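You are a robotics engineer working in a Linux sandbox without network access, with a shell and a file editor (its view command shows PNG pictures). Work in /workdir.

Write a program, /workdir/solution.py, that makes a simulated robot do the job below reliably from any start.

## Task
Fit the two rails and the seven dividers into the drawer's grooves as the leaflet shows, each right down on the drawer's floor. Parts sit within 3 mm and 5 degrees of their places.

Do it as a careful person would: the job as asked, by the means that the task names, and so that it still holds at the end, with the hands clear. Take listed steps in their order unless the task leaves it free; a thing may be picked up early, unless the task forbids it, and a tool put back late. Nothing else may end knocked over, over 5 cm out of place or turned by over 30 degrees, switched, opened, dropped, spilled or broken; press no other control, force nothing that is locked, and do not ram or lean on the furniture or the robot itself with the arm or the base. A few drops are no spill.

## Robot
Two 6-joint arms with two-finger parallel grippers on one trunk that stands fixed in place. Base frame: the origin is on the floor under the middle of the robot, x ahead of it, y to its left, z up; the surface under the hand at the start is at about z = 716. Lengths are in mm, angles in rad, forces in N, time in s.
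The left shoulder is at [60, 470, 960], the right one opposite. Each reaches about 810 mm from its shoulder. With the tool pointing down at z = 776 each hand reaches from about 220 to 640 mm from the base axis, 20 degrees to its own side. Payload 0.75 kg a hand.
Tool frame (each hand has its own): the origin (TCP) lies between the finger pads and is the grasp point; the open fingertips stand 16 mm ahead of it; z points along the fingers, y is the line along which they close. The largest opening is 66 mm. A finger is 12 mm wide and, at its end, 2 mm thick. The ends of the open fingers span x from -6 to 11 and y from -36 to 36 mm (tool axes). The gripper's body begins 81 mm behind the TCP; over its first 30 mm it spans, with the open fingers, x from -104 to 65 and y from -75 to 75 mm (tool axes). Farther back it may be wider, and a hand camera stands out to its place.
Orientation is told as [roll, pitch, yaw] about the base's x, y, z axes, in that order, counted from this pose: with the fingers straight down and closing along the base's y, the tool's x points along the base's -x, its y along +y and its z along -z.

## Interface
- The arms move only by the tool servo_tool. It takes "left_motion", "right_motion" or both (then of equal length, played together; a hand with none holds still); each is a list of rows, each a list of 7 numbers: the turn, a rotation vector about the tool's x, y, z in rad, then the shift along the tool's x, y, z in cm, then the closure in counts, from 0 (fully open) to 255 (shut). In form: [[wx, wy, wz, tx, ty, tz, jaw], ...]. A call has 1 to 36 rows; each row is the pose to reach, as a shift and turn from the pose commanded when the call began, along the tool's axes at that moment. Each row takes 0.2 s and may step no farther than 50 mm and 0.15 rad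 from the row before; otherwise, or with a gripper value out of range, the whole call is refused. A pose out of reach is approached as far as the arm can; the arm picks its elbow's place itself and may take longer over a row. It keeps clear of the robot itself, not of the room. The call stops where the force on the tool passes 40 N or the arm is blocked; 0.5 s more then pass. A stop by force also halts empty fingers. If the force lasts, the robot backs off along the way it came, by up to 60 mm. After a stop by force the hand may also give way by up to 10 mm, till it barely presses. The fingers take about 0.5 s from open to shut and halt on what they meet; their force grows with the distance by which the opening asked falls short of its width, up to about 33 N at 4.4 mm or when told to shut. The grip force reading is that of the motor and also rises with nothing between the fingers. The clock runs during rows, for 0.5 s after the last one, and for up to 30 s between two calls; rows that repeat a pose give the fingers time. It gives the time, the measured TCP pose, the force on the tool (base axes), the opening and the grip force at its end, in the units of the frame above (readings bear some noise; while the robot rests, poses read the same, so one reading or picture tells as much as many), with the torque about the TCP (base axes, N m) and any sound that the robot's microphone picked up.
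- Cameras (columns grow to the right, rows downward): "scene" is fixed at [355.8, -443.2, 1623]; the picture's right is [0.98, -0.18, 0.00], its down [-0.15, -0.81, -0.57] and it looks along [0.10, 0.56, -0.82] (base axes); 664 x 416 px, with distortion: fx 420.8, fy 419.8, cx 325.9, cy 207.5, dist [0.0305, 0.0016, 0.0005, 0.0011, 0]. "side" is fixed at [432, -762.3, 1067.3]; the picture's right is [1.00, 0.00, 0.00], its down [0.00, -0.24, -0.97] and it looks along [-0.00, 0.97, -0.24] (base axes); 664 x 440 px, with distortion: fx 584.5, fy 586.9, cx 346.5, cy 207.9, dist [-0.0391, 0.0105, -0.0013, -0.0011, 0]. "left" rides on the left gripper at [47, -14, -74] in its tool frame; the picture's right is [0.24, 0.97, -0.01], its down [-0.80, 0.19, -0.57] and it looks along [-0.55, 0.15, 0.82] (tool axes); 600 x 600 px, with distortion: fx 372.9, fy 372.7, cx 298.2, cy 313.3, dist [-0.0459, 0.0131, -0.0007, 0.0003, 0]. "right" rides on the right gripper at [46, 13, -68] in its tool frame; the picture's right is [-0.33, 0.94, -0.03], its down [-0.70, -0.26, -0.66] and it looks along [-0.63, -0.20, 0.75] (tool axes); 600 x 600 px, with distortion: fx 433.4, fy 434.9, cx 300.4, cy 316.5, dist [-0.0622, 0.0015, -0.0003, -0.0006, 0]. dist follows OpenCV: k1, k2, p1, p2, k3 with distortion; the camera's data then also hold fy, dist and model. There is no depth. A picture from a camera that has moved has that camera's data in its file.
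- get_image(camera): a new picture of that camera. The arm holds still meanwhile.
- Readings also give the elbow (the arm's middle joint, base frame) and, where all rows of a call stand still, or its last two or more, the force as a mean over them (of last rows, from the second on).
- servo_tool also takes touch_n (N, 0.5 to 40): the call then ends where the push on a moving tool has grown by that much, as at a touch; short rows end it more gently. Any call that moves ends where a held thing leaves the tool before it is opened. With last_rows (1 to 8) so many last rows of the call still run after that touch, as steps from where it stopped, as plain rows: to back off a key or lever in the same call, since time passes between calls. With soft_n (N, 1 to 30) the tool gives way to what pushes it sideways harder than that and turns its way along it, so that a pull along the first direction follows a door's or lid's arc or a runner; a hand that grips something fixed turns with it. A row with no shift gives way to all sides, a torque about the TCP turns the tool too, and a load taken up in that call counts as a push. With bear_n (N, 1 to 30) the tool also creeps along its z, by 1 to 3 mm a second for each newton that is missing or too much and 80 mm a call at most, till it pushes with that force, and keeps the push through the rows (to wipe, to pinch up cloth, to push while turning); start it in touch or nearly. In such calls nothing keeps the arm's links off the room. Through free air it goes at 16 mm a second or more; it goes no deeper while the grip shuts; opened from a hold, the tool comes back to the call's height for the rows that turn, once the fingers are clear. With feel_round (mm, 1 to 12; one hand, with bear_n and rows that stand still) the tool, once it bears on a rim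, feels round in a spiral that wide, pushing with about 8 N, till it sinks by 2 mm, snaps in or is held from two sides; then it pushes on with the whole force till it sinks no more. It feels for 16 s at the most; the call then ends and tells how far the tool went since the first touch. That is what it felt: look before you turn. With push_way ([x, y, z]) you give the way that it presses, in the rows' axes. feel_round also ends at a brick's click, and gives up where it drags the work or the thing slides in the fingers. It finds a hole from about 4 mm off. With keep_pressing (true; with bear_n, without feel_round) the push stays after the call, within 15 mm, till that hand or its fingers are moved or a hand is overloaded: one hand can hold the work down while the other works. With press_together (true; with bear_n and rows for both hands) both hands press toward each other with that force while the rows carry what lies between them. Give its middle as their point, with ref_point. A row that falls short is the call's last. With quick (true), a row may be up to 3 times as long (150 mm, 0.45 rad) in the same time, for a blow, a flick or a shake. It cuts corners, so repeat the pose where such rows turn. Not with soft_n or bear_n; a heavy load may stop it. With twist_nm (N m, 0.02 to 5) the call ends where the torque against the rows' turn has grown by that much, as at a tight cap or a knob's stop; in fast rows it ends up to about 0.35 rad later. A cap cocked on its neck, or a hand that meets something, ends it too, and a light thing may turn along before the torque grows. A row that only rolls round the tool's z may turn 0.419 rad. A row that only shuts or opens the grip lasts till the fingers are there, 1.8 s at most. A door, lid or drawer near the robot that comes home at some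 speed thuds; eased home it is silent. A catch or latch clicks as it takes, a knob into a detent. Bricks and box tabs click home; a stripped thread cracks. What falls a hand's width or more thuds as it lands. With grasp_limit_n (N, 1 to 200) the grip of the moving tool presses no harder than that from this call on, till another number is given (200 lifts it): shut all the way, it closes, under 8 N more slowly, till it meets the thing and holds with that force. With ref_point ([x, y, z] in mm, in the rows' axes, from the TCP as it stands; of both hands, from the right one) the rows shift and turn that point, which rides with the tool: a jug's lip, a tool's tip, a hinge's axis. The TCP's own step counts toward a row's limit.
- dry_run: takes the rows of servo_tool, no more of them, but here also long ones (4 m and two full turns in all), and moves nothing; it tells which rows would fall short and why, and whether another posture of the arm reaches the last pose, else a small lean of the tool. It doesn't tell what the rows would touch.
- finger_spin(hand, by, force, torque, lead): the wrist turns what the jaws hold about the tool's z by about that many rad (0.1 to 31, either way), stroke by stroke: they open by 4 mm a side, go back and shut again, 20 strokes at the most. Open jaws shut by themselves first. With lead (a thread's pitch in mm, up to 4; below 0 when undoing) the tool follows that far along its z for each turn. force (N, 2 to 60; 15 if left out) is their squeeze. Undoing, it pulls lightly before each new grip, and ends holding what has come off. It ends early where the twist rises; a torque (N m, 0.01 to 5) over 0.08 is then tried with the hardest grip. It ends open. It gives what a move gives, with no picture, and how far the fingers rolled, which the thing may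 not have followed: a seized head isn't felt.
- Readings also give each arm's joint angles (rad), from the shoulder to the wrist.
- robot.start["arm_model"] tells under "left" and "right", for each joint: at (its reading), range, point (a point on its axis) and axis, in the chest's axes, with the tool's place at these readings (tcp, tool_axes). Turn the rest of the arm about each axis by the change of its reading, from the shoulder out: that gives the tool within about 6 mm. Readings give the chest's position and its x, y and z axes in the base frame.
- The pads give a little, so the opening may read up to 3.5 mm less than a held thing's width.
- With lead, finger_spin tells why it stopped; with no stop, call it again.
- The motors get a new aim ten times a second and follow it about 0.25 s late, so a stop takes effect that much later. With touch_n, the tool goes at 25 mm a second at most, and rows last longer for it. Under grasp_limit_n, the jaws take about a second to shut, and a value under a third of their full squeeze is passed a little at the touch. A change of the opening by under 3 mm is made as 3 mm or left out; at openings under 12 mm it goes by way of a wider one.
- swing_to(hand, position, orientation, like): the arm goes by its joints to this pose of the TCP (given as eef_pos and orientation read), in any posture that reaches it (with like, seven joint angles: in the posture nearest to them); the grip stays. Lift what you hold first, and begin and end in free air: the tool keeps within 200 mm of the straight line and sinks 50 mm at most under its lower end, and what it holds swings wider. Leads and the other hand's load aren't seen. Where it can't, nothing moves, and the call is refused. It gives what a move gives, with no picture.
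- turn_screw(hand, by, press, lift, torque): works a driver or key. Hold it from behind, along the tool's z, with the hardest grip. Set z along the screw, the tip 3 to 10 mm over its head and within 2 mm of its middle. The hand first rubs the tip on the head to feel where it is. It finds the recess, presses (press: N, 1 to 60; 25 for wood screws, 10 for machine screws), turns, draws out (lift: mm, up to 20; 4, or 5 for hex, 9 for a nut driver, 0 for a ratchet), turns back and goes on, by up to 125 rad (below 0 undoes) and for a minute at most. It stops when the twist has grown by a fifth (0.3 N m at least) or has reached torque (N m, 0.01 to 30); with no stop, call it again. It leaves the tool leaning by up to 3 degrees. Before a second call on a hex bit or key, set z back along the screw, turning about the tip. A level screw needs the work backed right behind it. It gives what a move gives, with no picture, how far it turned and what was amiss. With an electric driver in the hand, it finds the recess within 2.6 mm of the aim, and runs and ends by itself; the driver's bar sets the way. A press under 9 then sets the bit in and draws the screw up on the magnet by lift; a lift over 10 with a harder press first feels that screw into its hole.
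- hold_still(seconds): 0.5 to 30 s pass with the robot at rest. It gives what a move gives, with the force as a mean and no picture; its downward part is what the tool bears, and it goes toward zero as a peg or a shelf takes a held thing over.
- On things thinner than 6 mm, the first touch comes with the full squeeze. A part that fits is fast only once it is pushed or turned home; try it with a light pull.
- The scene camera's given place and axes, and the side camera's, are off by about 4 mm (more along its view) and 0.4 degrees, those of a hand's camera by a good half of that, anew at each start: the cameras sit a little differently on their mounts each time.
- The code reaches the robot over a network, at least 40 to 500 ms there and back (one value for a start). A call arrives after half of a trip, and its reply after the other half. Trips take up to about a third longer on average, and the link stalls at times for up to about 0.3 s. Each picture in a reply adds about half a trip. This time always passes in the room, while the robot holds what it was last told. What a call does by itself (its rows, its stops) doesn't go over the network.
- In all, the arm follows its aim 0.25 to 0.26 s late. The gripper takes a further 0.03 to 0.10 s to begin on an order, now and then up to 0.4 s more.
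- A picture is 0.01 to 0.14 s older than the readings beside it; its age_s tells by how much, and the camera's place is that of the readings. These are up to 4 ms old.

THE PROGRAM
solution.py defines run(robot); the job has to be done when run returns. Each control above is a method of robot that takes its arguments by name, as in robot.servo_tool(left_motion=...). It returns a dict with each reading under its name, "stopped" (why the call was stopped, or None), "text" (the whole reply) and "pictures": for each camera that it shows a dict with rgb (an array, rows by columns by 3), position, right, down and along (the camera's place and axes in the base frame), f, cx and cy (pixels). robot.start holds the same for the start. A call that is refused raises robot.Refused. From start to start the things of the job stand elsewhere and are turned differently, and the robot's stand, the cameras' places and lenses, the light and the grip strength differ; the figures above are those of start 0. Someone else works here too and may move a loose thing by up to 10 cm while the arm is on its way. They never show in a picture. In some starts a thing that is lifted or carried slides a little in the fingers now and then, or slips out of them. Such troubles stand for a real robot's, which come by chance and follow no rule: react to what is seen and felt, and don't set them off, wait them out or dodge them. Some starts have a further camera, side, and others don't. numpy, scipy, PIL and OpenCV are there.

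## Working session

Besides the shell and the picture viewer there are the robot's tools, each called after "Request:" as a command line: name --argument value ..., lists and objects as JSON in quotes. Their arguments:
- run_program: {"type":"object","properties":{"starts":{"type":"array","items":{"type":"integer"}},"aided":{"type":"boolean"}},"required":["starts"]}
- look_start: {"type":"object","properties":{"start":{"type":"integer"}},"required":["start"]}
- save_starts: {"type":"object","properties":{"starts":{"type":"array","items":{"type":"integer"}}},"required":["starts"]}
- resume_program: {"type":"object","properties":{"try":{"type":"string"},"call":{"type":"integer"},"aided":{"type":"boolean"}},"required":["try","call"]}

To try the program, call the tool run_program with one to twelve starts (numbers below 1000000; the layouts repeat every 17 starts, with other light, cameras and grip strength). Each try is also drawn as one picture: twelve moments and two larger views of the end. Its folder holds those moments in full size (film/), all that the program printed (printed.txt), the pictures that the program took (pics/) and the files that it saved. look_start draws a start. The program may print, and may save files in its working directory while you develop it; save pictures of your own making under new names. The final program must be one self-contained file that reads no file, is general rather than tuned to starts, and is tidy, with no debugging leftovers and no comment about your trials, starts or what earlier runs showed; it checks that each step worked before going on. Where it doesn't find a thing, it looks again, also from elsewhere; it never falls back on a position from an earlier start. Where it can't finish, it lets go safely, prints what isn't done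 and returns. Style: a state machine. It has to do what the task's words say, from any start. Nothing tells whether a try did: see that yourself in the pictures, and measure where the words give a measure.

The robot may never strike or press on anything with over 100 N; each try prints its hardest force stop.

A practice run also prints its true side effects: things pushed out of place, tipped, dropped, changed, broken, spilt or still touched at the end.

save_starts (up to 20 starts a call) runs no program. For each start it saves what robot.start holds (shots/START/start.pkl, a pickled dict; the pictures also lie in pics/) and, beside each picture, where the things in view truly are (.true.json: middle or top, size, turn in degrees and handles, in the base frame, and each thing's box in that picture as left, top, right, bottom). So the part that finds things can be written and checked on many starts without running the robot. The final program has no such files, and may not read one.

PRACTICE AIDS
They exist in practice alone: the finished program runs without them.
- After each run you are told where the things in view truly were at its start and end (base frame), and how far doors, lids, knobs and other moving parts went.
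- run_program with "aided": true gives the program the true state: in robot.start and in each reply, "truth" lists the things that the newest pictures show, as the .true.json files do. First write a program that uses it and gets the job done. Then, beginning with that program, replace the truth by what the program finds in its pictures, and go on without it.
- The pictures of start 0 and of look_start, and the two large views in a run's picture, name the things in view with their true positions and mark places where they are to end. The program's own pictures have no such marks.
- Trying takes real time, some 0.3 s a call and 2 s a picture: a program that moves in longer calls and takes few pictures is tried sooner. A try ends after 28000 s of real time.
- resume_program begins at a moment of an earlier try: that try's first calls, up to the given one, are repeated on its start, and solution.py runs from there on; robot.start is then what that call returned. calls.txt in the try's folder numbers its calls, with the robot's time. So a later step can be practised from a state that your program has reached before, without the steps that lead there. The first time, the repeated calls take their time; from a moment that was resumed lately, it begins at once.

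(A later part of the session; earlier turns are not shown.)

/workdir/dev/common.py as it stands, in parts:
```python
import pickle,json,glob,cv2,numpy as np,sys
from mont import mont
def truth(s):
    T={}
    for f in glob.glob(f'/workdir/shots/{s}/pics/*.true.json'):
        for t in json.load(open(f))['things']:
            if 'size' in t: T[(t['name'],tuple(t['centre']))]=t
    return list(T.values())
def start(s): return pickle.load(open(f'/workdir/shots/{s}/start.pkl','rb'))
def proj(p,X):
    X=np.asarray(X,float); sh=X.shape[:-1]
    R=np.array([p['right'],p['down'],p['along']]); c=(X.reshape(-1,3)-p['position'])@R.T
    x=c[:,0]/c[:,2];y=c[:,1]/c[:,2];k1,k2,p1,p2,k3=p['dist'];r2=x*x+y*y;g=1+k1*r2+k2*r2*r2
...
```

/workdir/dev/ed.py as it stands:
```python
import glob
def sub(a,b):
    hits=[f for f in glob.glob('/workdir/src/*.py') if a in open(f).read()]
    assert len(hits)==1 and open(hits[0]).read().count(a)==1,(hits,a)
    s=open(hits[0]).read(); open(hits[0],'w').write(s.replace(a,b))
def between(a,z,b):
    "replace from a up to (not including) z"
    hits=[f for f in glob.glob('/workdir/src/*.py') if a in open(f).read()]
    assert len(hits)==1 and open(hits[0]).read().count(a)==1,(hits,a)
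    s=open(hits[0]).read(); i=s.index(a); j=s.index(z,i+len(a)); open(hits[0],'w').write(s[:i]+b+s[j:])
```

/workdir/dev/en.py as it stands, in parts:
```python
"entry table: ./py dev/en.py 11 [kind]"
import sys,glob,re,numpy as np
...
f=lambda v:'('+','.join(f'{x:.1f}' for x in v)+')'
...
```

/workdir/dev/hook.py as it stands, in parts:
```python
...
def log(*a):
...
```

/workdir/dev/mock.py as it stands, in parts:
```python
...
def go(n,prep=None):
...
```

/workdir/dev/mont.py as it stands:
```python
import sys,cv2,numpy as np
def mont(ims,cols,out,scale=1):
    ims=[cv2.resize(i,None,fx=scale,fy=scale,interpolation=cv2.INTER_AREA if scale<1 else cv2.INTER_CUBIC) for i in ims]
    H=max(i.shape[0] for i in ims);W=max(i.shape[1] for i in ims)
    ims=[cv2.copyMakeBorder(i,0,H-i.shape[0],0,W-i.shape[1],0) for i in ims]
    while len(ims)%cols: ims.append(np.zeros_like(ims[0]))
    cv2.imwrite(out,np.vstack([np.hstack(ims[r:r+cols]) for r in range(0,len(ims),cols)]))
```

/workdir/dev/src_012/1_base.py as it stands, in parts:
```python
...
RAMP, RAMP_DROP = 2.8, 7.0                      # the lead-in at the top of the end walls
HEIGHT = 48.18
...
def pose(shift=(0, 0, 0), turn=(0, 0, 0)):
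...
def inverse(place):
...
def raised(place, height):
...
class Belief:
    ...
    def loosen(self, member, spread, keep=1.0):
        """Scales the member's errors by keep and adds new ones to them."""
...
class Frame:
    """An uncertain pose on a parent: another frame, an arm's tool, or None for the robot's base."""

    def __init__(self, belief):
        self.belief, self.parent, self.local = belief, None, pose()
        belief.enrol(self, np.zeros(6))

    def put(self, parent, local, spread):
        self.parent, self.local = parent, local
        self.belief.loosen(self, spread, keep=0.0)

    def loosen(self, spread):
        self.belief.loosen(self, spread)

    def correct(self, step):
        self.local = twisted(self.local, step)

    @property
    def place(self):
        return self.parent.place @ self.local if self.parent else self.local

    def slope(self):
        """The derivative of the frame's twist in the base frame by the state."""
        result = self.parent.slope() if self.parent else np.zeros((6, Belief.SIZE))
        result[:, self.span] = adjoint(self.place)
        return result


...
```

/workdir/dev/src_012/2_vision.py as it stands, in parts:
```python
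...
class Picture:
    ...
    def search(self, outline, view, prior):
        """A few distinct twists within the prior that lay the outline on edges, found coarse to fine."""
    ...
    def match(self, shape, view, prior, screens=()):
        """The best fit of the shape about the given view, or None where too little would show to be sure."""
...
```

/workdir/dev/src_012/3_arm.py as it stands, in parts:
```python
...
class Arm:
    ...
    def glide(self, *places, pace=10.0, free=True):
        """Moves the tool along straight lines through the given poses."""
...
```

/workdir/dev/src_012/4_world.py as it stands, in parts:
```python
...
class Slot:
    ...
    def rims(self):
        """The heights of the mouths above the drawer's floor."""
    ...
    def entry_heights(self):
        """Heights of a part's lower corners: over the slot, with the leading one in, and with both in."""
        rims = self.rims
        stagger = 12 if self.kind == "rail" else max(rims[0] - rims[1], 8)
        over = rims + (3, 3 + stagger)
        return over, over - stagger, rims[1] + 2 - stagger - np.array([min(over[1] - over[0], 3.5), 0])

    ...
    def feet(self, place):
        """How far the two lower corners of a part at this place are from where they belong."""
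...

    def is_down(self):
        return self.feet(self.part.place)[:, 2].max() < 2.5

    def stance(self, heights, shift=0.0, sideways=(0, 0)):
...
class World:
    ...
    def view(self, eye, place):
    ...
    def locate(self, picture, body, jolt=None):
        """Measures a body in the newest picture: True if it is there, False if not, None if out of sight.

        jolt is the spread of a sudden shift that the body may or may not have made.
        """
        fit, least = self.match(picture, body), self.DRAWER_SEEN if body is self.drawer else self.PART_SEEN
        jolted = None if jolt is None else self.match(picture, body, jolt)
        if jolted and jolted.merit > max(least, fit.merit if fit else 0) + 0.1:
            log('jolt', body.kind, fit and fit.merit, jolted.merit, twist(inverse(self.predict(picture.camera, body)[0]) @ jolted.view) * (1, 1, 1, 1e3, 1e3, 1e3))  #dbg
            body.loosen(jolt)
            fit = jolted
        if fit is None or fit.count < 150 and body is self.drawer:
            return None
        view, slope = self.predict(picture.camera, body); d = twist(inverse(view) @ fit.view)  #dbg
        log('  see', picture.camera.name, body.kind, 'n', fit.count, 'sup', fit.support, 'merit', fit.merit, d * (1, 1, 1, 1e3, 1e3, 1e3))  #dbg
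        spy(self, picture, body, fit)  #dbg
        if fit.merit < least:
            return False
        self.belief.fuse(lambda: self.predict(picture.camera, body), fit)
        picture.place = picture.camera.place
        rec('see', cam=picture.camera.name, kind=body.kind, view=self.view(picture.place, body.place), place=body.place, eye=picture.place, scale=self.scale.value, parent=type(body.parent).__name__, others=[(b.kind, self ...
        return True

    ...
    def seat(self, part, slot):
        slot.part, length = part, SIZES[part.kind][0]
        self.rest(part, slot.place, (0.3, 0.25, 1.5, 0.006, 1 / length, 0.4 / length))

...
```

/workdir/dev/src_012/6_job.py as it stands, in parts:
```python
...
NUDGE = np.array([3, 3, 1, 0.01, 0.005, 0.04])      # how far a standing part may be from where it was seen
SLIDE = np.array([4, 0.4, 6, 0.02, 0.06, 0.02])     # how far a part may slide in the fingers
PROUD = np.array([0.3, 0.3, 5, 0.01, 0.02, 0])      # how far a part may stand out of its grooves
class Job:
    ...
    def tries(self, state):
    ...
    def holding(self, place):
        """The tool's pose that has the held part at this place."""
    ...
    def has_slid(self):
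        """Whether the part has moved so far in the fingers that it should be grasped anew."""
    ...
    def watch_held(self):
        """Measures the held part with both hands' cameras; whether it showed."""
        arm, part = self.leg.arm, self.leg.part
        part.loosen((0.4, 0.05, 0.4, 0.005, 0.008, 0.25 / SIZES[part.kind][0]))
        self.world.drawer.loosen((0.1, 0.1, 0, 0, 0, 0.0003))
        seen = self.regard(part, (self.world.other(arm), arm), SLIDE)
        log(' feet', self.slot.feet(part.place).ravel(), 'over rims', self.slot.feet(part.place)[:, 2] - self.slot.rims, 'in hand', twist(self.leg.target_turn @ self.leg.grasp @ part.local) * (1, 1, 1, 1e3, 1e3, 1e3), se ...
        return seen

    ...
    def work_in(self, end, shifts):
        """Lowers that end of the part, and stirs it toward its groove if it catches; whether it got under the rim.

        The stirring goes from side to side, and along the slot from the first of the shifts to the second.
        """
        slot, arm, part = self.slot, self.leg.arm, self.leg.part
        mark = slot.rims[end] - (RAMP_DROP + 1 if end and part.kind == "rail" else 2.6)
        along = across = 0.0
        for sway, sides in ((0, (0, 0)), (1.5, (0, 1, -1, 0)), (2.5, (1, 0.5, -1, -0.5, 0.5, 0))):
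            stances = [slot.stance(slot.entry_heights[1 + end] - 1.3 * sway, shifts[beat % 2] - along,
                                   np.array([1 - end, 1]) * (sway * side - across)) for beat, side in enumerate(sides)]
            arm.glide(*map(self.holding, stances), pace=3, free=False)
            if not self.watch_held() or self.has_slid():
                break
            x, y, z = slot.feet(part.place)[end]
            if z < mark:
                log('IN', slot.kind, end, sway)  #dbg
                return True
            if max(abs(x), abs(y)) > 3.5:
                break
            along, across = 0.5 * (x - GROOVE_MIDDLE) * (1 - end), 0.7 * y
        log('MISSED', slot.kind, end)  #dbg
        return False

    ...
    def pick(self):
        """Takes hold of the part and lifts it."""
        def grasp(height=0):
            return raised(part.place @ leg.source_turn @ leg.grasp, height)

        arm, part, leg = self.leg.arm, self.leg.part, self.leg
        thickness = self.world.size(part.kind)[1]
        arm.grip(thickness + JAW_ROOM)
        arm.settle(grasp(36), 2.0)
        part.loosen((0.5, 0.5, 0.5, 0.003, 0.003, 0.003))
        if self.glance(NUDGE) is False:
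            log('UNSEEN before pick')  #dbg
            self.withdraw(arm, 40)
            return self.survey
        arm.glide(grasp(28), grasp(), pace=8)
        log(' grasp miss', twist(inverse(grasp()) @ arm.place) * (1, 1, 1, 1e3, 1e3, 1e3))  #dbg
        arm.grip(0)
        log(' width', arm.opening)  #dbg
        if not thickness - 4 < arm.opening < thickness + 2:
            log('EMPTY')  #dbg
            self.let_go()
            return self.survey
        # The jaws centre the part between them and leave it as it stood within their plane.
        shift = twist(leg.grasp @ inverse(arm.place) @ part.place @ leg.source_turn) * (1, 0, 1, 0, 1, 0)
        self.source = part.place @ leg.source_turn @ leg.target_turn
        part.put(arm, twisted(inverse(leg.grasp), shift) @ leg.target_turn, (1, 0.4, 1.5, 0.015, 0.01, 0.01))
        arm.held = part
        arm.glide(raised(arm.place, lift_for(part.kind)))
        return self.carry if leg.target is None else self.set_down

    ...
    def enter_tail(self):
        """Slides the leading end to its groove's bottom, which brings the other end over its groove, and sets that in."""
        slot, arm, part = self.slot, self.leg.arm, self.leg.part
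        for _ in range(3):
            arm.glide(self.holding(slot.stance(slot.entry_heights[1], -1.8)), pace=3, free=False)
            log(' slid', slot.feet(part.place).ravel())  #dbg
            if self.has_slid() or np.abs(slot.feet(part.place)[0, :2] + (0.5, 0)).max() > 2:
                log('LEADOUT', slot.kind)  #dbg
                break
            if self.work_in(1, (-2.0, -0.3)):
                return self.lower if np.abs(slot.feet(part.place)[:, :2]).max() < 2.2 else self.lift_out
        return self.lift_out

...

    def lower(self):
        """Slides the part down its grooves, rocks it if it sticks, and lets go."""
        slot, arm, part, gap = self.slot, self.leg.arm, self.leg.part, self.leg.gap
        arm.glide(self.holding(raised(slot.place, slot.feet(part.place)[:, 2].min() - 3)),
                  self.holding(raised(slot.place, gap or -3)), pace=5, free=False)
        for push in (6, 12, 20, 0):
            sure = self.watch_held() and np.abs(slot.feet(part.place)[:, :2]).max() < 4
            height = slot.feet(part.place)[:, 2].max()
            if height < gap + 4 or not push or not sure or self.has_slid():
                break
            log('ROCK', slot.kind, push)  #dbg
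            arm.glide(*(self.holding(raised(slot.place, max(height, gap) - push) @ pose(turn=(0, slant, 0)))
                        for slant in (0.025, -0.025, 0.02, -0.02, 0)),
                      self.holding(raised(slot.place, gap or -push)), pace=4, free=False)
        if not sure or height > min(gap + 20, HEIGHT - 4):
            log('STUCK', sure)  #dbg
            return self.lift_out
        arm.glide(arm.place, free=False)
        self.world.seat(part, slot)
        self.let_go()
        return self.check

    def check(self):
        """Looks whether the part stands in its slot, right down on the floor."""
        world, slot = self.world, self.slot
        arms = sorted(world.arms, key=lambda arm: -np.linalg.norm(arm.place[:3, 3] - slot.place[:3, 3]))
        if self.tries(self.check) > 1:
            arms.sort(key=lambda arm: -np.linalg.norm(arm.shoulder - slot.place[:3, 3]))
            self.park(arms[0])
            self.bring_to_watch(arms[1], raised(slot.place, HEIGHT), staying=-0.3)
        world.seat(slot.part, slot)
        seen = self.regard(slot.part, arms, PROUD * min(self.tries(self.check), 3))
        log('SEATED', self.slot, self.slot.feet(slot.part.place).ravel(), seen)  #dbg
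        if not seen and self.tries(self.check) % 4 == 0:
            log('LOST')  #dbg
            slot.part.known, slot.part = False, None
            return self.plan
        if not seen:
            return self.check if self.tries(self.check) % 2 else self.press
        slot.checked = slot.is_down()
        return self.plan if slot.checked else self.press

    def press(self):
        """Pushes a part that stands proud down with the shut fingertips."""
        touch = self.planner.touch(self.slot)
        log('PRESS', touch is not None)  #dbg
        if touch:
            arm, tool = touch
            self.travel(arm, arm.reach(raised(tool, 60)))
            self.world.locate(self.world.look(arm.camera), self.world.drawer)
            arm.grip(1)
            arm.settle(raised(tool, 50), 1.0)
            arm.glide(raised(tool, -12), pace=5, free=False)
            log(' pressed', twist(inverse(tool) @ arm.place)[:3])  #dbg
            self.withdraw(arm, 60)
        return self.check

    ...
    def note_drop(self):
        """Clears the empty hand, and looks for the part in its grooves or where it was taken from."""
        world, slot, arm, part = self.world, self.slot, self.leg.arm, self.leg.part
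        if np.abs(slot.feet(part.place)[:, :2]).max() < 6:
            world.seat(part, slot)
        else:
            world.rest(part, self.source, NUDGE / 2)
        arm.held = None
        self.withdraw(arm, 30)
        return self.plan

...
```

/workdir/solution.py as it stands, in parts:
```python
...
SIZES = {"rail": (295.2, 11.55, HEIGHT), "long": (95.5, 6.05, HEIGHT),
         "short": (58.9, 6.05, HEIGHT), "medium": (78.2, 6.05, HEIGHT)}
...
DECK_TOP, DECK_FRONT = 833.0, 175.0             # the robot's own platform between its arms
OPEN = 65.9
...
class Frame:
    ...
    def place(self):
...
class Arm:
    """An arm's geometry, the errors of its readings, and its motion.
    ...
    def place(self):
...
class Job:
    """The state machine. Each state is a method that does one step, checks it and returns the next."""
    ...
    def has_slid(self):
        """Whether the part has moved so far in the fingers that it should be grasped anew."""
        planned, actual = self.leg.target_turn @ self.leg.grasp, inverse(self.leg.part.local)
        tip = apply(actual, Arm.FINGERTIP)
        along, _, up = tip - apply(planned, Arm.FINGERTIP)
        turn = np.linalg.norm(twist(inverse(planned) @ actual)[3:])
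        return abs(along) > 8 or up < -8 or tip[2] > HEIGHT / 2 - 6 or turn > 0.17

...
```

```bash
cd /workdir && sed -i "s/if r.startswith('enter') and out is None/if r.startswith('enter_lead')/" dev/en.py && ./py dev/en.py 12 | grep -v "^[^|]*) ([^|(]*) ([^|(]*) |[^|]*| ([^(]*) lower"
```

```text
104:302 s (-0.5,-0.7) (2.2,2.0,0.2) (1.0,-0.6,-8.2) |0.2| (0.1,1.0,-1.1) (0.6,0.1,-6.7) lower
104:427 s (0.6,0.0) (2.4,0.8,-2.4) (0.8,-0.9,-7.2) |0.2| (-0.1,0.0,-2.4) (0.6,0.0,-5.9) lower
104:484 m (-0.5,-0.6) (-0.4,0.1,-4.6) |-0.3| (-0.1,0.7,-1.5) (-0.2,-0.5,-10.8) lower
105:84 r (-0.3,0.5) (0.1,-0.2,-4.7) |-0.8| (0.2,-0.5,-6.4) (-0.3,-0.1,-8.9) lower
105:395 m (-0.3,-0.2) (1.1,0.3,-3.8) |-0.0| (0.0,1.1,-0.7) (0.1,-0.0,-7.0) lower
105:437 m (-0.6,0.0) (2.3,-1.1,-1.0) (2.1,-2.2,-0.8) (1.1,0.3,-8.4) |-0.5| (-0.1,-1.4,-0.2) (0.1,0.3,-7.3) lower
108:449 m (0.1,0.6) (0.5,3.1,-0.5) (1.3,-0.3,-9.2) |-0.4| (-0.5,0.8,-1.9) (-0.4,-0.4,-8.6) lower
111:64 r (0.7,0.1) (0.8,-0.4,-7.1) |-1.1| (-0.9,-3.4,-0.9) (-1.0,-3.3,-1.1) (-0.9,-3.5,-1.2) |-0.8| (-1.1,0.1,-18.0) lower
111:402 m (-0.0,0.4) (0.6,-0.1,-6.9) |-0.4| (-0.3,0.2,-1.8) (-0.2,0.5,-3.2) lower
112:136 r (0.0,0.3) (0.8,-1.3,-9.4) |-1.0| (0.4,-1.5,-7.7) (-0.4,-1.9,-13.4) lift_out
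112:155 r (-0.2,0.2) (3.6,-0.5,-4.3) |3.4| lift_out
112:167 r (-0.2,-0.7) (1.3,-2.7,-4.5) |-0.1| lift_out
112:179 r (0.4,-0.2) (-0.9,-2.1,-4.0) |-0.9| lift_out
112:364 s (-0.2,0.5) (0.9,0.3,-1.1) (1.0,0.6,-5.0) |-0.0| (-0.1,0.3,-1.3) (0.4,0.8,-3.7) lower
112:453 s (0.1,0.4) (0.0,-0.8,-3.0) |-0.4| (-0.4,0.0,-2.5) (0.3,-0.1,-6.9) lower
112:547 m (-1.1,1.4) (-0.6,0.7,-1.6) (4.2,-0.2,-8.7) |4.2| lift_out
112:567 m (0.8,0.1) (-0.0,-0.0,-6.4) |0.1| (-0.2,0.3,-2.0) (-0.2,0.1,-2.3) (-0.3,0.0,-11.1) lower
113:363 s (0.4,-0.1) (0.5,0.5,0.8) (2.4,-2.3,-1.4) (0.8,0.7,-6.3) |0.6| (0.3,-0.3,-1.4) (0.8,-0.1,-3.7) lower
115:282 s (0.5,-0.6) (0.9,2.0,2.9) (0.3,-0.9,-7.2) |-0.1| (-3.0,3.8,4.6) |-0.8| lift_out
115:302 s (0.2,0.3) (-0.7,0.4,0.7) (1.3,0.3,-2.9) |-0.3| (-0.8,1.1,2.2) (1.2,-0.2,0.7) (1.5,2.7,0.2) |-0.3| (-1.0,0.7,-1.7) (-0.1,0.1,-1.6) (-0.5,0.5,-4.0) lower
115:414 m (0.1,0.2) (-0.5,0.5,-3.1) |-0.4| (-0.6,2.6,1.9) (-2.0,1.8,-1.9) |-1.9| lift_out
115:454 m (0.4,-0.5) (2.5,-0.7,-7.8) |-0.5| (-0.3,0.1,-2.4) (-0.2,0.4,-7.8) lower
115:496 m (0.8,1.1) (-0.0,-0.1,-7.9) |-0.4| (-0.5,-0.5,-1.4) (0.9,0.4,-13.1) lower
116:83 r (0.5,-0.1) (-0.1,-0.5,-10.0) |-1.0| (-0.1,0.1,-3.2) (-1.0,-0.4,-13.8) lower
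116:314 s (0.4,0.2) (1.6,-0.9,-0.3) (0.7,1.3,-6.5) |-0.5| (0.4,0.2,-2.0) (-0.3,-0.1,-4.9) lower
116:446 m (0.1,0.6) (1.0,-0.5,-8.0) |-0.5| lift_out
116:462 m (-0.5,1.6) (0.3,-0.1,-7.0) |-0.3| (0.2,3.1,-0.9) (0.6,0.4,-2.0) (-0.2,-1.5,-8.9) lower
116:505 m (0.7,-0.3) (0.3,-0.1,-7.6) |0.3| (-0.4,-1.1,-1.6) (-0.3,0.0,-10.7) lower
119:306 s (-0.3,-0.3) (2.7,-0.5,-3.8) |2.3| lift_out
119:321 s (0.6,0.2) (3.2,-1.0,-3.5) |3.0| lift_out
133:86 r (0.5,-1.0) (0.6,-0.4,-8.9) |-0.9| (-0.8,-0.8,-6.8) (-0.4,-0.7,-7.7) (-0.3,-0.4,-10.7) lower
133:316 s (-0.4,-0.5) (1.1,0.5,-2.9) |-0.2| (0.3,0.2,-2.2) (-0.3,-0.3,-4.4) lower
133:389 s (0.2,0.7) (3.0,0.3,-1.6) (0.4,-0.1,-5.9) |0.0| (-0.1,-0.5,-2.4) (0.3,-0.3,-5.5) lower
133:449 m (0.8,0.2) (0.6,-0.6,-5.7) |-0.2| (2.0,3.9,4.4) |2.0| lift_out
133:466 m (-0.1,0.4) (1.1,1.0,-0.8) (1.7,1.3,1.9) (0.9,4.8,4.2) lift_out
133:487 m (-0.9,1.5) (-0.2,2.5,-0.1) (0.6,0.9,1.1) (1.1,2.6,0.9) lift_out
133:530 m (-0.2,0.1) (-0.0,0.1,-6.3) |-0.1| (-0.3,3.7,-0.2) |-0.3| (-0.7,-0.6,-8.8) lower
135:270 s (0.4,-0.4) (0.3,-0.4,-3.2) |-0.5| (-0.3,0.2,-2.2) (0.1,0.6,-5.0) lower
135:307 s (-0.6,-0.2) (2.5,0.0,-1.7) (2.7,-0.5,-5.6) |2.5| lift_out
135:362 m (-0.3,-0.6) (0.0,-0.3,-4.6) |-0.7| (0.2,-0.6,-1.2) (0.4,-0.3,-11.9) lower
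135:403 m (1.5,0.4) (-0.4,-0.5,-1.9) (0.8,-0.3,-6.0) |-0.6| (-0.4,-0.5,-2.0) (0.5,0.0,-11.2) lower
```

```bash
cd /workdir && ./lg 12 112 110 136 all | grep -v "drawer\|viewp" | cut -c1-170; rm -f view/a.png; ./py dev/ov.py 012_112 153:r 154:r 169:r 170:r
```

```text
[113 279s] set down [-0.13 0.05 -0.85 -0.36 3.17 -1.32]
[117 285s] see left rail n 1284 sup 0.61 merit 0.54 [-0.21 -0.21 -0.91 -1.73 -1.86 -0.72]
[117 285s] STATE plan rail 1
[117 285s] LEG rail 1 right 0.14 grasp [-30. 0. -1.09 0. -0.24 0. ] from [ 70.31 -0.65 857.56] to slot gap 0
[117 285s] STATE approach rail 1
[120 295s] see right rail n 974 sup 0.64 merit 0.61 [-0.1 0.9 -0.22 2.96 1.52 1.15]
[120 295s] STATE pick rail 1
[125 304s] see right rail n 1350 sup 0.66 merit 0.63 [ 0.07 0.16 -0.91 -0.66 1.28 -0.7 ]
[126 308s] grasp miss [-0.61 0.93 0.43 -0.03 -0.8 -0.91]
[127 309s] width 11.20
[128 312s] STATE carry rail 1
[131 323s] see left rail n 1018 sup 0.72 merit 0.66 [-0.02 -0.06 0.25 -3.15 -0.79 -0.2 ]
[131 323s] see left rail n 1036 sup 0.61 merit 0.59 [ -0.34 -1.42 0.11 -33.56 0.05 -4.92]
[132 323s] see right rail n 727 sup 0.70 merit 0.60 [ 0.08 0.25 0.03 5.29 -0.16 -0.28]
[132 323s] jolt rail 0.54 0.68 [ 0.08 -0.17 -0.93 -7.87 6.77 1.07]
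[132 323s] see right rail n 612 sup 0.74 merit 0.68 [ 0.08 -0.17 -0.93 -7.87 6.77 1.07]
[132 323s] feet [ 0.14 -2.01 107.73 0.13 -1.87 105.12] over rims [47.76 45.15] in hand [ -0.55 -0.87 -0.23 -40.27 4.59 -1.93] True
[132 323s] STATE align rail 1
[134 328s] see left rail n 256 sup 0.71 merit 0.68 [-0.03 -0.05 0.16 -1.61 -0.01 -0.29]
[134 328s] see left rail n 1241 sup 0.63 merit 0.61 [ 0.02 -0.04 0.7 8.04 -5.15 -4.12]
[135 328s] see right rail n 661 sup 0.73 merit 0.67 [ 0.02 0.12 -0.03 1.56 -0.18 -0.58]
[135 328s] see right rail n 603 sup 0.70 merit 0.65 [-0.03 0.08 -0.04 -0.9 -0.14 0.9 ]
[135 328s] feet [-0.44 -0.99 64.72 -0.73 -0.42 77.81] over rims [ 4.75 17.84] in hand [ -0.63 -0.84 0.3 -33.56 -0.94 -3.89] True
[135 328s] miss [-1.36 -0.89 -0.24]
[136 331s] miss [0.01 0.27 0.6 ]
[136 331s] STATE enter_lead rail 1
```

View /workdir/view/a.png

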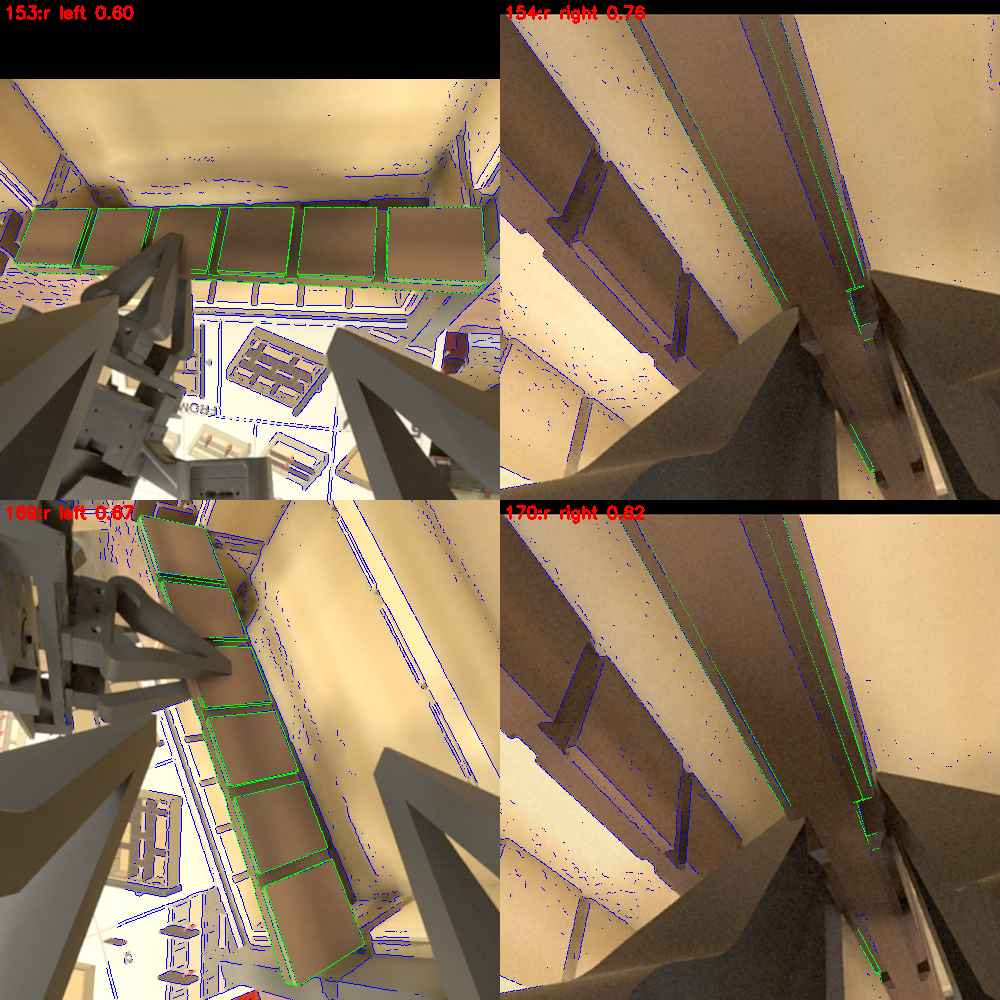

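```bash
cd /workdir && ./py - <<'E'
import glob,re,numpy as np
np.set_printoptions(precision=1,suppress=True,linewidth=200)
V=lambda s:[np.array(x.split(),float) for x in re.findall(r'\[([-\d\. e+]+)\]',s)]
D={}
for d in sorted(glob.glob('runs/01[12]_*')):
    st=None;first=False
    for l in open(d+'/log.txt'):
        m=re.match(r'\[(\d+) \d+s\] +(\w+) ?(.*)',l)
        if not m: continue
        n,k,r=m.groups()
        if k=='STATE':
            st,kind=r.split()[:2]
            if st=='pick': first=True
        if k=='feet':
            h=V(r)[2]
            if st=='align' and first:
                D.setdefault(('align',kind=='rail'),[]).append(h); first=False; h0=h
                if abs(h[2])>4 or abs(h[4])>50 or abs(h[0])>3: print(d[5:],n,kind,h)
            if st=='lower': D.setdefault(('lower',kind=='rail'),[]).append(h-h0)
for k,v in D.items(): print(k,len(v)); print(np.percentile(v,[2,16,50,84,98],axis=0))
E
```

```text
011_start103 257 short [-0.6 -0.3 -4.8  2.5 -1.5 -1.1]
011_start106 130 rail [  0.9   0.1  -2.5  -0.3 -60.1   1.2]
011_start113 196 long [ 1.  -0.1 -4.2 -1.8 26.7 -1.3]
011_start113 260 short [ -0.1  -0.1 -14.4   0.8   9.2   4. ]
011_start116 137 rail [-0.1  0.  -3.1 -5.9 61.  -0.8]
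011_start116 293 short [  1.2  -0.2  -4.3   4.5 -57.8  -0.8]
011_start118 159 long [ -1.5  -0.5  -5.   -0.9 -19.1   0.3]
011_start118 348 medium [  0.2   0.5  -2.1  10.9 -73.2  -9.9]
012_start105 81 rail [ 0.4 -0.1 -2.6 -0.6 58.6  0.5]
012_start108 158 long [ -1.1   0.3 -11.2   2.8   5.4  -1.8]
012_start108 246 short [-0.6  0.2 -6.3  4.2  4.1 -3.5]
012_start111 61 rail [ -1.7  -0.   -3.2  -7.1 -56.6  -0.9]
012_start111 109 rail [-2.9 -0.  -2.6 -5.5 64.4 -0.7]
012_start113 61 rail [ -3.7  -0.1  -0.2 -15.5  -1.7   1.5]
012_start113 422 medium [ -1.6   0.3 -13.1  -0.7 -52.1  -0.1]
012_start113 472 medium [ -1.    0.2  -8.8   0.8 -27.    5.3]
012_start115 244 short [ 0.1 -0.  -9.3  1.9 30.   0.1]
012_start115 411 medium [  0.6  -0.   -5.1  -0.8 -21.5  -1.3]
012_start116 237 long [-0.3 -0.1 -4.8  3.1 -3.6  0.9]
012_start116 501 medium [ -0.6   0.2   5.6   9.6  69.7 -11. ]
012_start117 225 short [-0.4  0.1 -4.1 -1.4  4.2  2.2]
012_start117 358 medium [ -0.3   0.   -5.7  -1.1 -13.7  -4.2]
('align', True) 46
[[ -3.   -0.6  -3.2 -34.7 -56.9  -5.3]
 [ -1.   -0.2  -1.2 -18.   -6.8  -2.6]
 [ -0.1  -0.   -0.2  -5.4   0.6  -0.6]
 [  0.5   0.2   0.7   2.1   5.5   1.4]
 [  1.5   0.3   2.    8.8  61.4   3. ]]
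('lower', True) 54
[[ -1.3  -0.2  -2.5 -25.6 -81.7 -23.2]
 [ -0.6  -0.1  -0.4 -11.8 -13.6  -4. ]
 [ -0.   -0.    0.1  -2.7  -0.5  -0.2]
 [  0.1   0.3   1.4   6.6  13.4   2.9]
 [  3.1   0.7   9.6  11.1  73.5  21. ]]
('align', False) 147
[[ -1.8  -0.4  -9.5 -16.4 -45.5  -7.7]
 [ -0.7  -0.2  -1.9  -3.4  -7.5  -3.5]
 [  0.1   0.    0.1  -0.1  -0.6  -0.3]
 [  0.8   0.3   1.4   3.1   5.2   2.3]
 [  2.1   0.4   3.4  11.1  30.2   7.2]]
('lower', False) 190
[[ -1.3  -0.3  -2.5 -26.9 -88.5  -7.5]
 [ -0.3  -0.1  -0.5  -7.3 -16.9  -3.3]
 [  0.1   0.    0.2  -0.7  -1.1   0.2]
 [  0.5   0.1   1.1   4.   16.6   3.5]
 [  4.2   0.2   7.7  23.7  82.8  22.5]]
```

```bash
cd /workdir && grep -H "LEG" runs/012_*/log.txt | sed 's/runs.012_start//; s/.log.txt//' | ./py -c "
import sys,re,collections
C=collections.Counter()
for l in sys.stdin:
    g=[float(x) for x in re.search(r'grasp \[(.*?)\]',l)[1].split()]; d=round((24.1-g[2])/5.2)*5; C[d]+=1
    if d<20: print(l[:3],re.search(r'LEG (.*?) grasp',l)[1],round(g[0]),d,g[4],l.split(' to ')[1].strip()[-12:])
print(C)"; ./lg 12 133 445 500 | grep -v STATE | cut -c1-160
```

```text
108 medium divider in groove 4 left 1.40 0 15 -0.64 slot gap 0
112 short divider in groove 3 right 1.38 9 15 -0.64 slot gap 0
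116 medium divider in groove 2 left 4.87 -27 10 -1.04 slot gap 36
133 medium divider in groove 2 left 4.93 -32 15 -0.96 slot gap 36
133 medium divider in groove 2 left 5.35 -32 10 -1.04 slot gap 36
135 short divider in groove 1 right 1.61 8 15 -0.64 slot gap 0
Counter({25: 138, 20: 15, 15: 4, 10: 2})
[445 913s] feet [ 4.8 -1.42 53.3 4.8 -1.51 54.26] over rims [-6.2 4.82] in hand [ -0.41 0.46 0.08 -16.07 -2.15 3.52] True
[445 913s] miss [ 3.81 -1.51 -11.27]
[446 917s] miss [ 1.92 -0.41 -2.58]
[447 918s] miss [0.11 1.01 3.08]
[448 920s] miss [ 0.82 0.16 -0.73]
[452 925s] feet [ 0.62 -0.56 53.78 0.62 -0.77 53.8 ] over rims [-5.72 4.36] in hand [ -0.69 0.51 0.03 -18.39 0.29 2.48] True
[452 925s] IN medium 0 0
[453 928s] slid [-0.23 0.96 56.1 -0.23 1.05 56.17]
[456 931s] jolt medium 0.49 0.66 [ 2.24 -1.34 2.04 -8.97 9.38 40.79]
[456 931s] feet [ 2.17 0.27 57.47 2. 3.93 53.86] over rims [-2.04 4.42] in hand [ 2.63 -0.83 2.39 -34.92 31.92 48.25] True
[456 931s] MISSED medium 1
[457 936s] slid [ 1.97 3.97 54.54 1.97 3.85 55. ]
[457 936s] LEADOUT medium
[462 945s] jolt medium 0.55 0.85 [ 1.16 -0.01 0.58 13.52 13.09 2.78]
[462 945s] feet [-0.04 0.4 62.99 -0.17 -0.11 67.51] over rims [ 3.48 18.08] in hand [ -0.37 -1.32 -0.65 -10.43 -18.45 44.74] True
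[465 949s] jolt medium 0.61 0.78 [ -0.93 1.07 0.05 6.61 11.3 -31.7 ]
[465 949s] feet [-0.1 -1.09 58.73 -0.16 -3.97 59.52] over rims [-0.78 10.08] in hand [ -2.42 -0.25 -1.74 -2.08 -23.32 7.68] True
[465 949s] miss [-0.86 -1.19 -5.79]
[466 952s] miss [-0.13 0.42 5.65]
[469 955s] feet [ 1.12 1.02 58.75 1.11 0.93 57.4 ] over rims [-0.76 7.96] in hand [ 0.07 0.15 -0.35 -11.7 -14.29 9.39] True
[472 960s] jolt medium 0.44 0.71 [ 1.43 -0.9 2.07 -3.96 -0.6 24.51]
[472 960s] feet [ 1.68 1.31 61.4 1.63 3.65 59.74] over rims [ 1.89 10.3 ] in hand [ 2.17 -0.78 2.01 -23.77 2.56 41.07] True
[474 966s] jolt medium 0.43 0.66 [ 0.85 -0.62 1.43 -55.81 80.3 22.83]
[475 966s] jolt medium 0.55 0.79 [-1. -0.21 0.87 15.79 19.2 -8.65]
[475 966s] feet [ 0.94 4.81 63.66 0.52 5.42 55.43] over rims [4.15 5.99] in hand [ 2.27 -1.19 4.69 -67.43 101.87 53.06] True
[475 966s] MISSED medium 0
[480 977s] jolt medium 0.33 0.86 [ 0.58 0.2 0.55 45.06 14.21 2.57]
[480 977s] feet [-0.09 4.43 70.34 -0.2 2.89 74.33] over rims [10.84 24.9 ] in hand [ 0.01 -0.74 2.03 -10.59 42.78 32.37] True
[483 981s] feet [ 1.28 0.54 58.31 1.24 -1.5 59.58] over rims [-1.19 10.15] in hand [ 0.05 0.15 2. -15.46 40.39 10.77] True
[483 981s] miss [ 0.72 0.57 -6.21]
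[484 985s] miss [-1.07 -0.86 2.42]
[485 986s] miss [-0.66 -1.22 3.63]
[486 988s] miss [-0.94 1.46 3.75]
[490 992s] feet [-0.18 2.51 59.42 -0.18 2.53 58.5 ] over rims [-0.09 9.06] in hand [ 0.23 0.07 2.31 -17.01 45.81 14.24] True
[493 999s] jolt medium 0.60 0.71 [ 0.96 -0.29 1.83 8.14 23.77 6.14]
[493 999s] feet [ 0.58 0.94 60.57 0.46 1.25 56.29] over rims [1.06 6.86] in hand [ 1.06 -0.18 4.39 -15.4 95.12 22.03] True
[496 1006s] feet [ 1.1 2.64 60.37 1.09 2.62 58.7 ] over rims [0.86 9.27] in hand [ 1.62 0.04 5.29 -35.48 111.02 24.03] True
[496 1006s] MISSED medium 0
[497 1010s] TROUBLE the left arm does not reach
[499 1014s] REGRASP False
```

```bash
cd /workdir && ls runs/012_start104 && cat > dev/mv.py <<'E'
"surveyed places against the layout's: ./py dev/mv.py 12"
from common import *
import re
for d in sorted(sum([glob.glob(f'runs/{a.zfill(3)}_*') for a in sys.argv[1:]],[])):
    T=[t for t in truth(int(d.split('start')[1])%17) if 'rail' in t['name'] or 'divider' in t['name']]; out=[]; sup=[]; rej=[0]
    for l in open(d+'/log.txt'):
        m=re.search(r'cand (\w+) (\S+) (\S+) \[(.*?)\]',l)
        if m and 'TAKEN' in l:
            p=np.array(m[4].split(),float); e=min(np.hypot(*(p[:2]-t['centre'][:2])) for t in T if m[1] in t['name']); sup.append(float(m[3]))
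            out.append(f'{m[1][0]}{e:.0f}')
    print(d[5:],*out,'least support',min(sup,default=0))
E
./py dev/mv.py 11 12
```

```text
calls.pkl
calls.txt
film
film.png
log.txt
pics
printed.txt
rec.pkl
solution.py
011_start103 r1 r1 l6 m7 l6 s7 m7 s7 s7 least support 0.57
011_start104 r4 r4 l7 s7 m7 l7 s8 s6 m7 least support 0.44
011_start106 r8 r8 l8 l8 m9 m9 s10 s11 s11 least support 0.48
011_start107 r9 r9 l6 l5 s5 m6 s6 s5 m5 least support 0.51
011_start108 r11 r11 least support 0.47
011_start109 r3 r2 l2 l2 m1 m2 s1 s1 s1 least support 0.55
011_start110 r4 r4 l3 l4 s3 s4 m3 s4 m3 least support 0.38
011_start113 r8 r8 l6 m6 s7 l6 m6 s6 s6 least support 0.5
011_start114 r3 r3 l2 l2 s2 m1 s1 m2 s2 least support 0.6
011_start116 r2 r1 m3 l3 l3 s3 s3 m3 s3 least support 0.42
011_start117 r2 r3 least support 0.55
011_start118 r2 r2 l1 l0 s0 s0 s1 m0 m1 least support 0.46
012_start104 r4 r4 l6 l7 s6 s7 m7 m7 s7 least support 0.56
012_start105 r6 r5 l3 l2 m3 s3 s3 m2 s3 least support 0.53
012_start108 r11 r11 l5 l6 m5 s7 s8 s8 m6 least support 0.48
012_start111 r3 r3 l6 l7 m7 s6 s7 s6 m7 least support 0.57
012_start112 r5 r4 l0 l0 s1 m1 s1 s1 m1 least support 0.53
012_start113 r7 r7 l5 m5 s6 l5 s6 m5 s5 least support 0.44
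012_start115 r7 r7 l2 l2 s5 m3 s5 s5 m3 least support 0.49
012_start116 r2 r2 l3 m3 l2 s2 m2 s2 s2 least support 0.48
012_start117 r3 r3 l4 l4 s4 s5 s4 m4 m5 least support 0.48
012_start119 r1 r0 l2 l2 m2 s2 s2 m2 s1 least support 0.56
012_start133 r1 r1 m3 l2 m3 l3 s2 s2 s3 least support 0.43
012_start135 r3 r2 l1 l1 s2 s2 s2 m1 m2 least support 0.61
```

```bash
cd /workdir && ./py - <<'E'
from ed import *
sub("SLIDE = np.array([4, 0.4, 6, 0.02, 0.06, 0.02])     #","SLIDE = np.array([4, 0.2, 6, 0.005, 0.06, 0.015])   #")
sub("(1, 0.4, 1.5, 0.015, 0.01, 0.01))","(1, 0.25, 1.5, 0.005, 0.01, 0.005))")
sub("part.loosen((0.4, 0.05, 0.4, 0.005, 0.008,","part.loosen((0.4, 0.05, 0.4, 0.002, 0.008,")
sub("stagger = 12 if","stagger = 15 if")
sub("""    @property
    def entry_heights(self):""","""    @property
    def throats(self):
        \"\"\"The heights under which a part's corners have passed the lead-ins of the grooves.\"\"\"
        return self.rims - (RAMP_DROP + 1 if self.kind == "rail" else 2.6)

    @property
    def entry_heights(self):""")
sub("""        mark = slot.rims[end] - (RAMP_DROP + 1 if end and part.kind == "rail" else 2.6)
""","")
sub("            if z < mark:","            if z < slot.throats[end]:")
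sub("""            if self.work_in(1, (-2.0, -0.3)):
                return self.lower if np.abs(slot.feet(part.place)[:, :2]).max() < 2.2 else self.lift_out
""","""            if self.work_in(1, (-2.0, -0.3)):
                return self.lower
""")
between("    def lower(self):","        arm.glide(arm.place, free=False)","""    def lower(self):
        \"\"\"Slides the part down its grooves, a short way at first; rocks it if it sticks, and lets go.\"\"\"
        slot, arm, part, gap = self.slot, self.leg.arm, self.leg.part, self.leg.gap
        stalls, height = 0, slot.height(part)
        while height > gap + 4 and stalls < 4 and slot.stray(part) < 3 and not self.has_slid():
            stride = 12 + 3 * stalls if stalls or height > slot.throats[1] - 7 else 1.5 * HEIGHT
            level = raised(slot.place, max(height - stride, (gap or -3) - 4 * stalls))
            slants = (0.025, -0.025, 0.02, -0.02, 0) if stalls else (0,)
            if stalls: log('ROCK', slot.kind, stalls)  #dbg
            arm.glide(*(self.holding(level @ pose(turn=(0, slant, 0))) for slant in slants), pace=4, free=False)
            self.watch_held()
            stalls, height = stalls + (slot.height(part) > height - 5), slot.height(part)
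        if slot.stray(part) >= 3 or height > min(gap + 20, HEIGHT - 4):
            log('STUCK', height, slot.stray(part))  #dbg
            return self.lift_out
""")
sub("""    def is_down(self):
        return self.feet(self.part.place)[:, 2].max() < 2.5
""","""    def height(self, part):
        return self.feet(part.place)[:, 2].max()

    def stray(self, part):
        return np.abs(self.feet(part.place)[:, :2]).max()
""")
sub("if np.abs(slot.feet(part.place)[:, :2]).max() < 6:","if slot.stray(part) < 6:")
sub("(0.3, 0.25, 1.5, 0.006, 1 / length, 0.4 / length))","(0.3, 0.25, 0.4, 0.006, 0.4 / length, 0.4 / length))")
sub("""        if jolted and jolted.merit > max(least, fit.merit if fit else 0) + 0.1:
""","""        if jolted and body.parent is self.drawer and (inverse(self.view(picture.camera.place, body.place)) @ jolted.view)[2, 3] < -2:
            jolted = None
        if jolted and jolted.merit > max(least, fit.merit if fit else 0) + 0.1:
""")
between("        if not seen and self.tries(self.check) % 4 == 0:","    def press(self):","""        slot.checked = seen and slot.height(slot.part) < DOWN_WITHIN
        if slot.checked:
            world.seat(slot.part, slot)
        elif not seen and self.tries(self.check) % 4 == 0:
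            log('LOST')  #dbg
            slot.part.known, slot.part = False, None
        else:
            return self.check if self.tries(self.check) % 2 else self.press
        return self.plan

""")
sub("slot.checked = slot.is_down()","slot.checked = slot.height(slot.part) < DOWN_WITHIN")
sub("NUDGE = ","DOWN_WITHIN = 2.2               # how far above the floor a part may be measured and count as down\nNUDGE = ")
E
./build; (./py dev/mock.py 14 > /tmp/a.txt 2>&1 & ./py dev/mock.py 7 > /tmp/b.txt 2>&1; wait); cat /tmp/a.txt /tmp/b.txt | cut -c1-250; grep -c "REGRASP\|MISSED\|STUCK\|LEADOUT\|ROCK" /tmp/mock{14,7}.txt; grep -h inspected runs/012*/log.txt
```

```text
1786 solution.py
14: All parts are fitted.
   787 s cpu 37 r2l2.46D r2r0.89 r1l1.84D r1r0.26 l2r1.72D l2l0.19 l5r0.02 s1r2.39D s1l0.88 s3r2.78s24 s5r0.10 m2r6.26D m2l4.73s36 m4r3.39s28
7: All parts are fitted.
   694 s cpu 38 r2l1.58D r2r0.06 r1l0.38 l2r0.22 l5r0.14 s1r1.65D s1l0.12 s3r0.14 s5r0.02 m2r2.44s20 m4r0.10
/tmp/mock14.txt:0
/tmp/mock7.txt:0
[544 1126s] inspected [ 0.42  0.66  0.57  0.77  0.5   0.63 -2.18 -0.27 -0.13]
[471 994s] inspected [ 0.43  0.47  0.65  0.53  0.31  1.12 -1.42 -0.29 -0.14]
[477 1034s] inspected [ 0.12 -0.   -9.41  0.76  0.18  0.83 -1.89  0.99 -0.48]
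[466 1027s] inspected [1.28 1.45 0.84 0.48 0.77 0.9  0.91 1.12 0.42]
[633 1427s] inspected [ 0.4   0.54  0.28 -9.42  0.68  0.31  1.02 -0.18  0.34]
[498 1070s] inspected [ 0.95  0.4   0.38  0.43 -1.43 -1.86 -1.25 -0.28 -0.66]
[521 1132s] inspected [ 0.27  0.84  0.35  0.32 -1.18  0.35 -2.08  0.15 -0.04]
[531 1142s] inspected [ 0.33 -3.51 -2.89  1.7  -0.97  0.16 -0.56 -0.12  0.61]
[416 992s] inspected [0.16 0.36 0.74 0.68 1.2  0.95 0.84 0.08 0.2 ]
[506 1112s] inspected [ 0.1   2.19  1.73  0.95  0.15  1.89  1.09  0.31 -0.95]
[598 1217s] inspected [-9.28  0.42  0.9   0.45 -0.44 -0.48  0.9   0.48  0.45]
[431 872s] inspected [ 0.04  0.09  0.53 -1.8   1.07  0.27 -1.01  0.23 -0.18]
```

```bash
cd /workdir && ./py - <<'E'
from ed import *
sub("tip[2] > HEIGHT / 2 - 6","tip[2] > self.world.scale.value * HEIGHT / 2 - 6")
E
cat > dev/faults.py <<'E'


# ---- development: injected faults
_N = Counter(); _pick, _approach, _send = Job.pick, Job.approach, Arm.send
def pick(self):
    _N['pick'] += 1; _N['slip'] = _N['pick'] in (1, 7, 11)
    return _pick(self)
def send(self, aims):
    if _N['slip'] and self.held:
        _N['slip'] = 0; log('INJECT slip', self.held.kind); held, self.held = self.held, None
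        up = raised(self.aim, 14); _send(self, [up] * 2)
        self.closure = 255 * (1 - (SIZES[held.kind][1] + 2) / OPEN); _send(self, [up] * 3 + [raised(up, 15), raised(up, 30)])
        self.closure = 255.0; self.held = held; _send(self, [self.aim] * 3)
    _send(self, aims)
def approach(self):
    part = self.leg.part; key = 'deck' if part.place[2, 3] > DECK_TOP else 'board'; _N[key] += 1
    if _N[key] == (2 if key == 'deck' else 8):
        log('INJECT move', key); part.local = part.local @ pose((-25, 38, 0), (0, 0, 0.2))
    return _approach(self)
Job.pick, Job.approach, Arm.send = pick, approach, send
E
./build && cat dev/faults.py >> solution.py && ./py -m py_compile solution.py && echo ok
```

```text
1786 solution.py
ok
```

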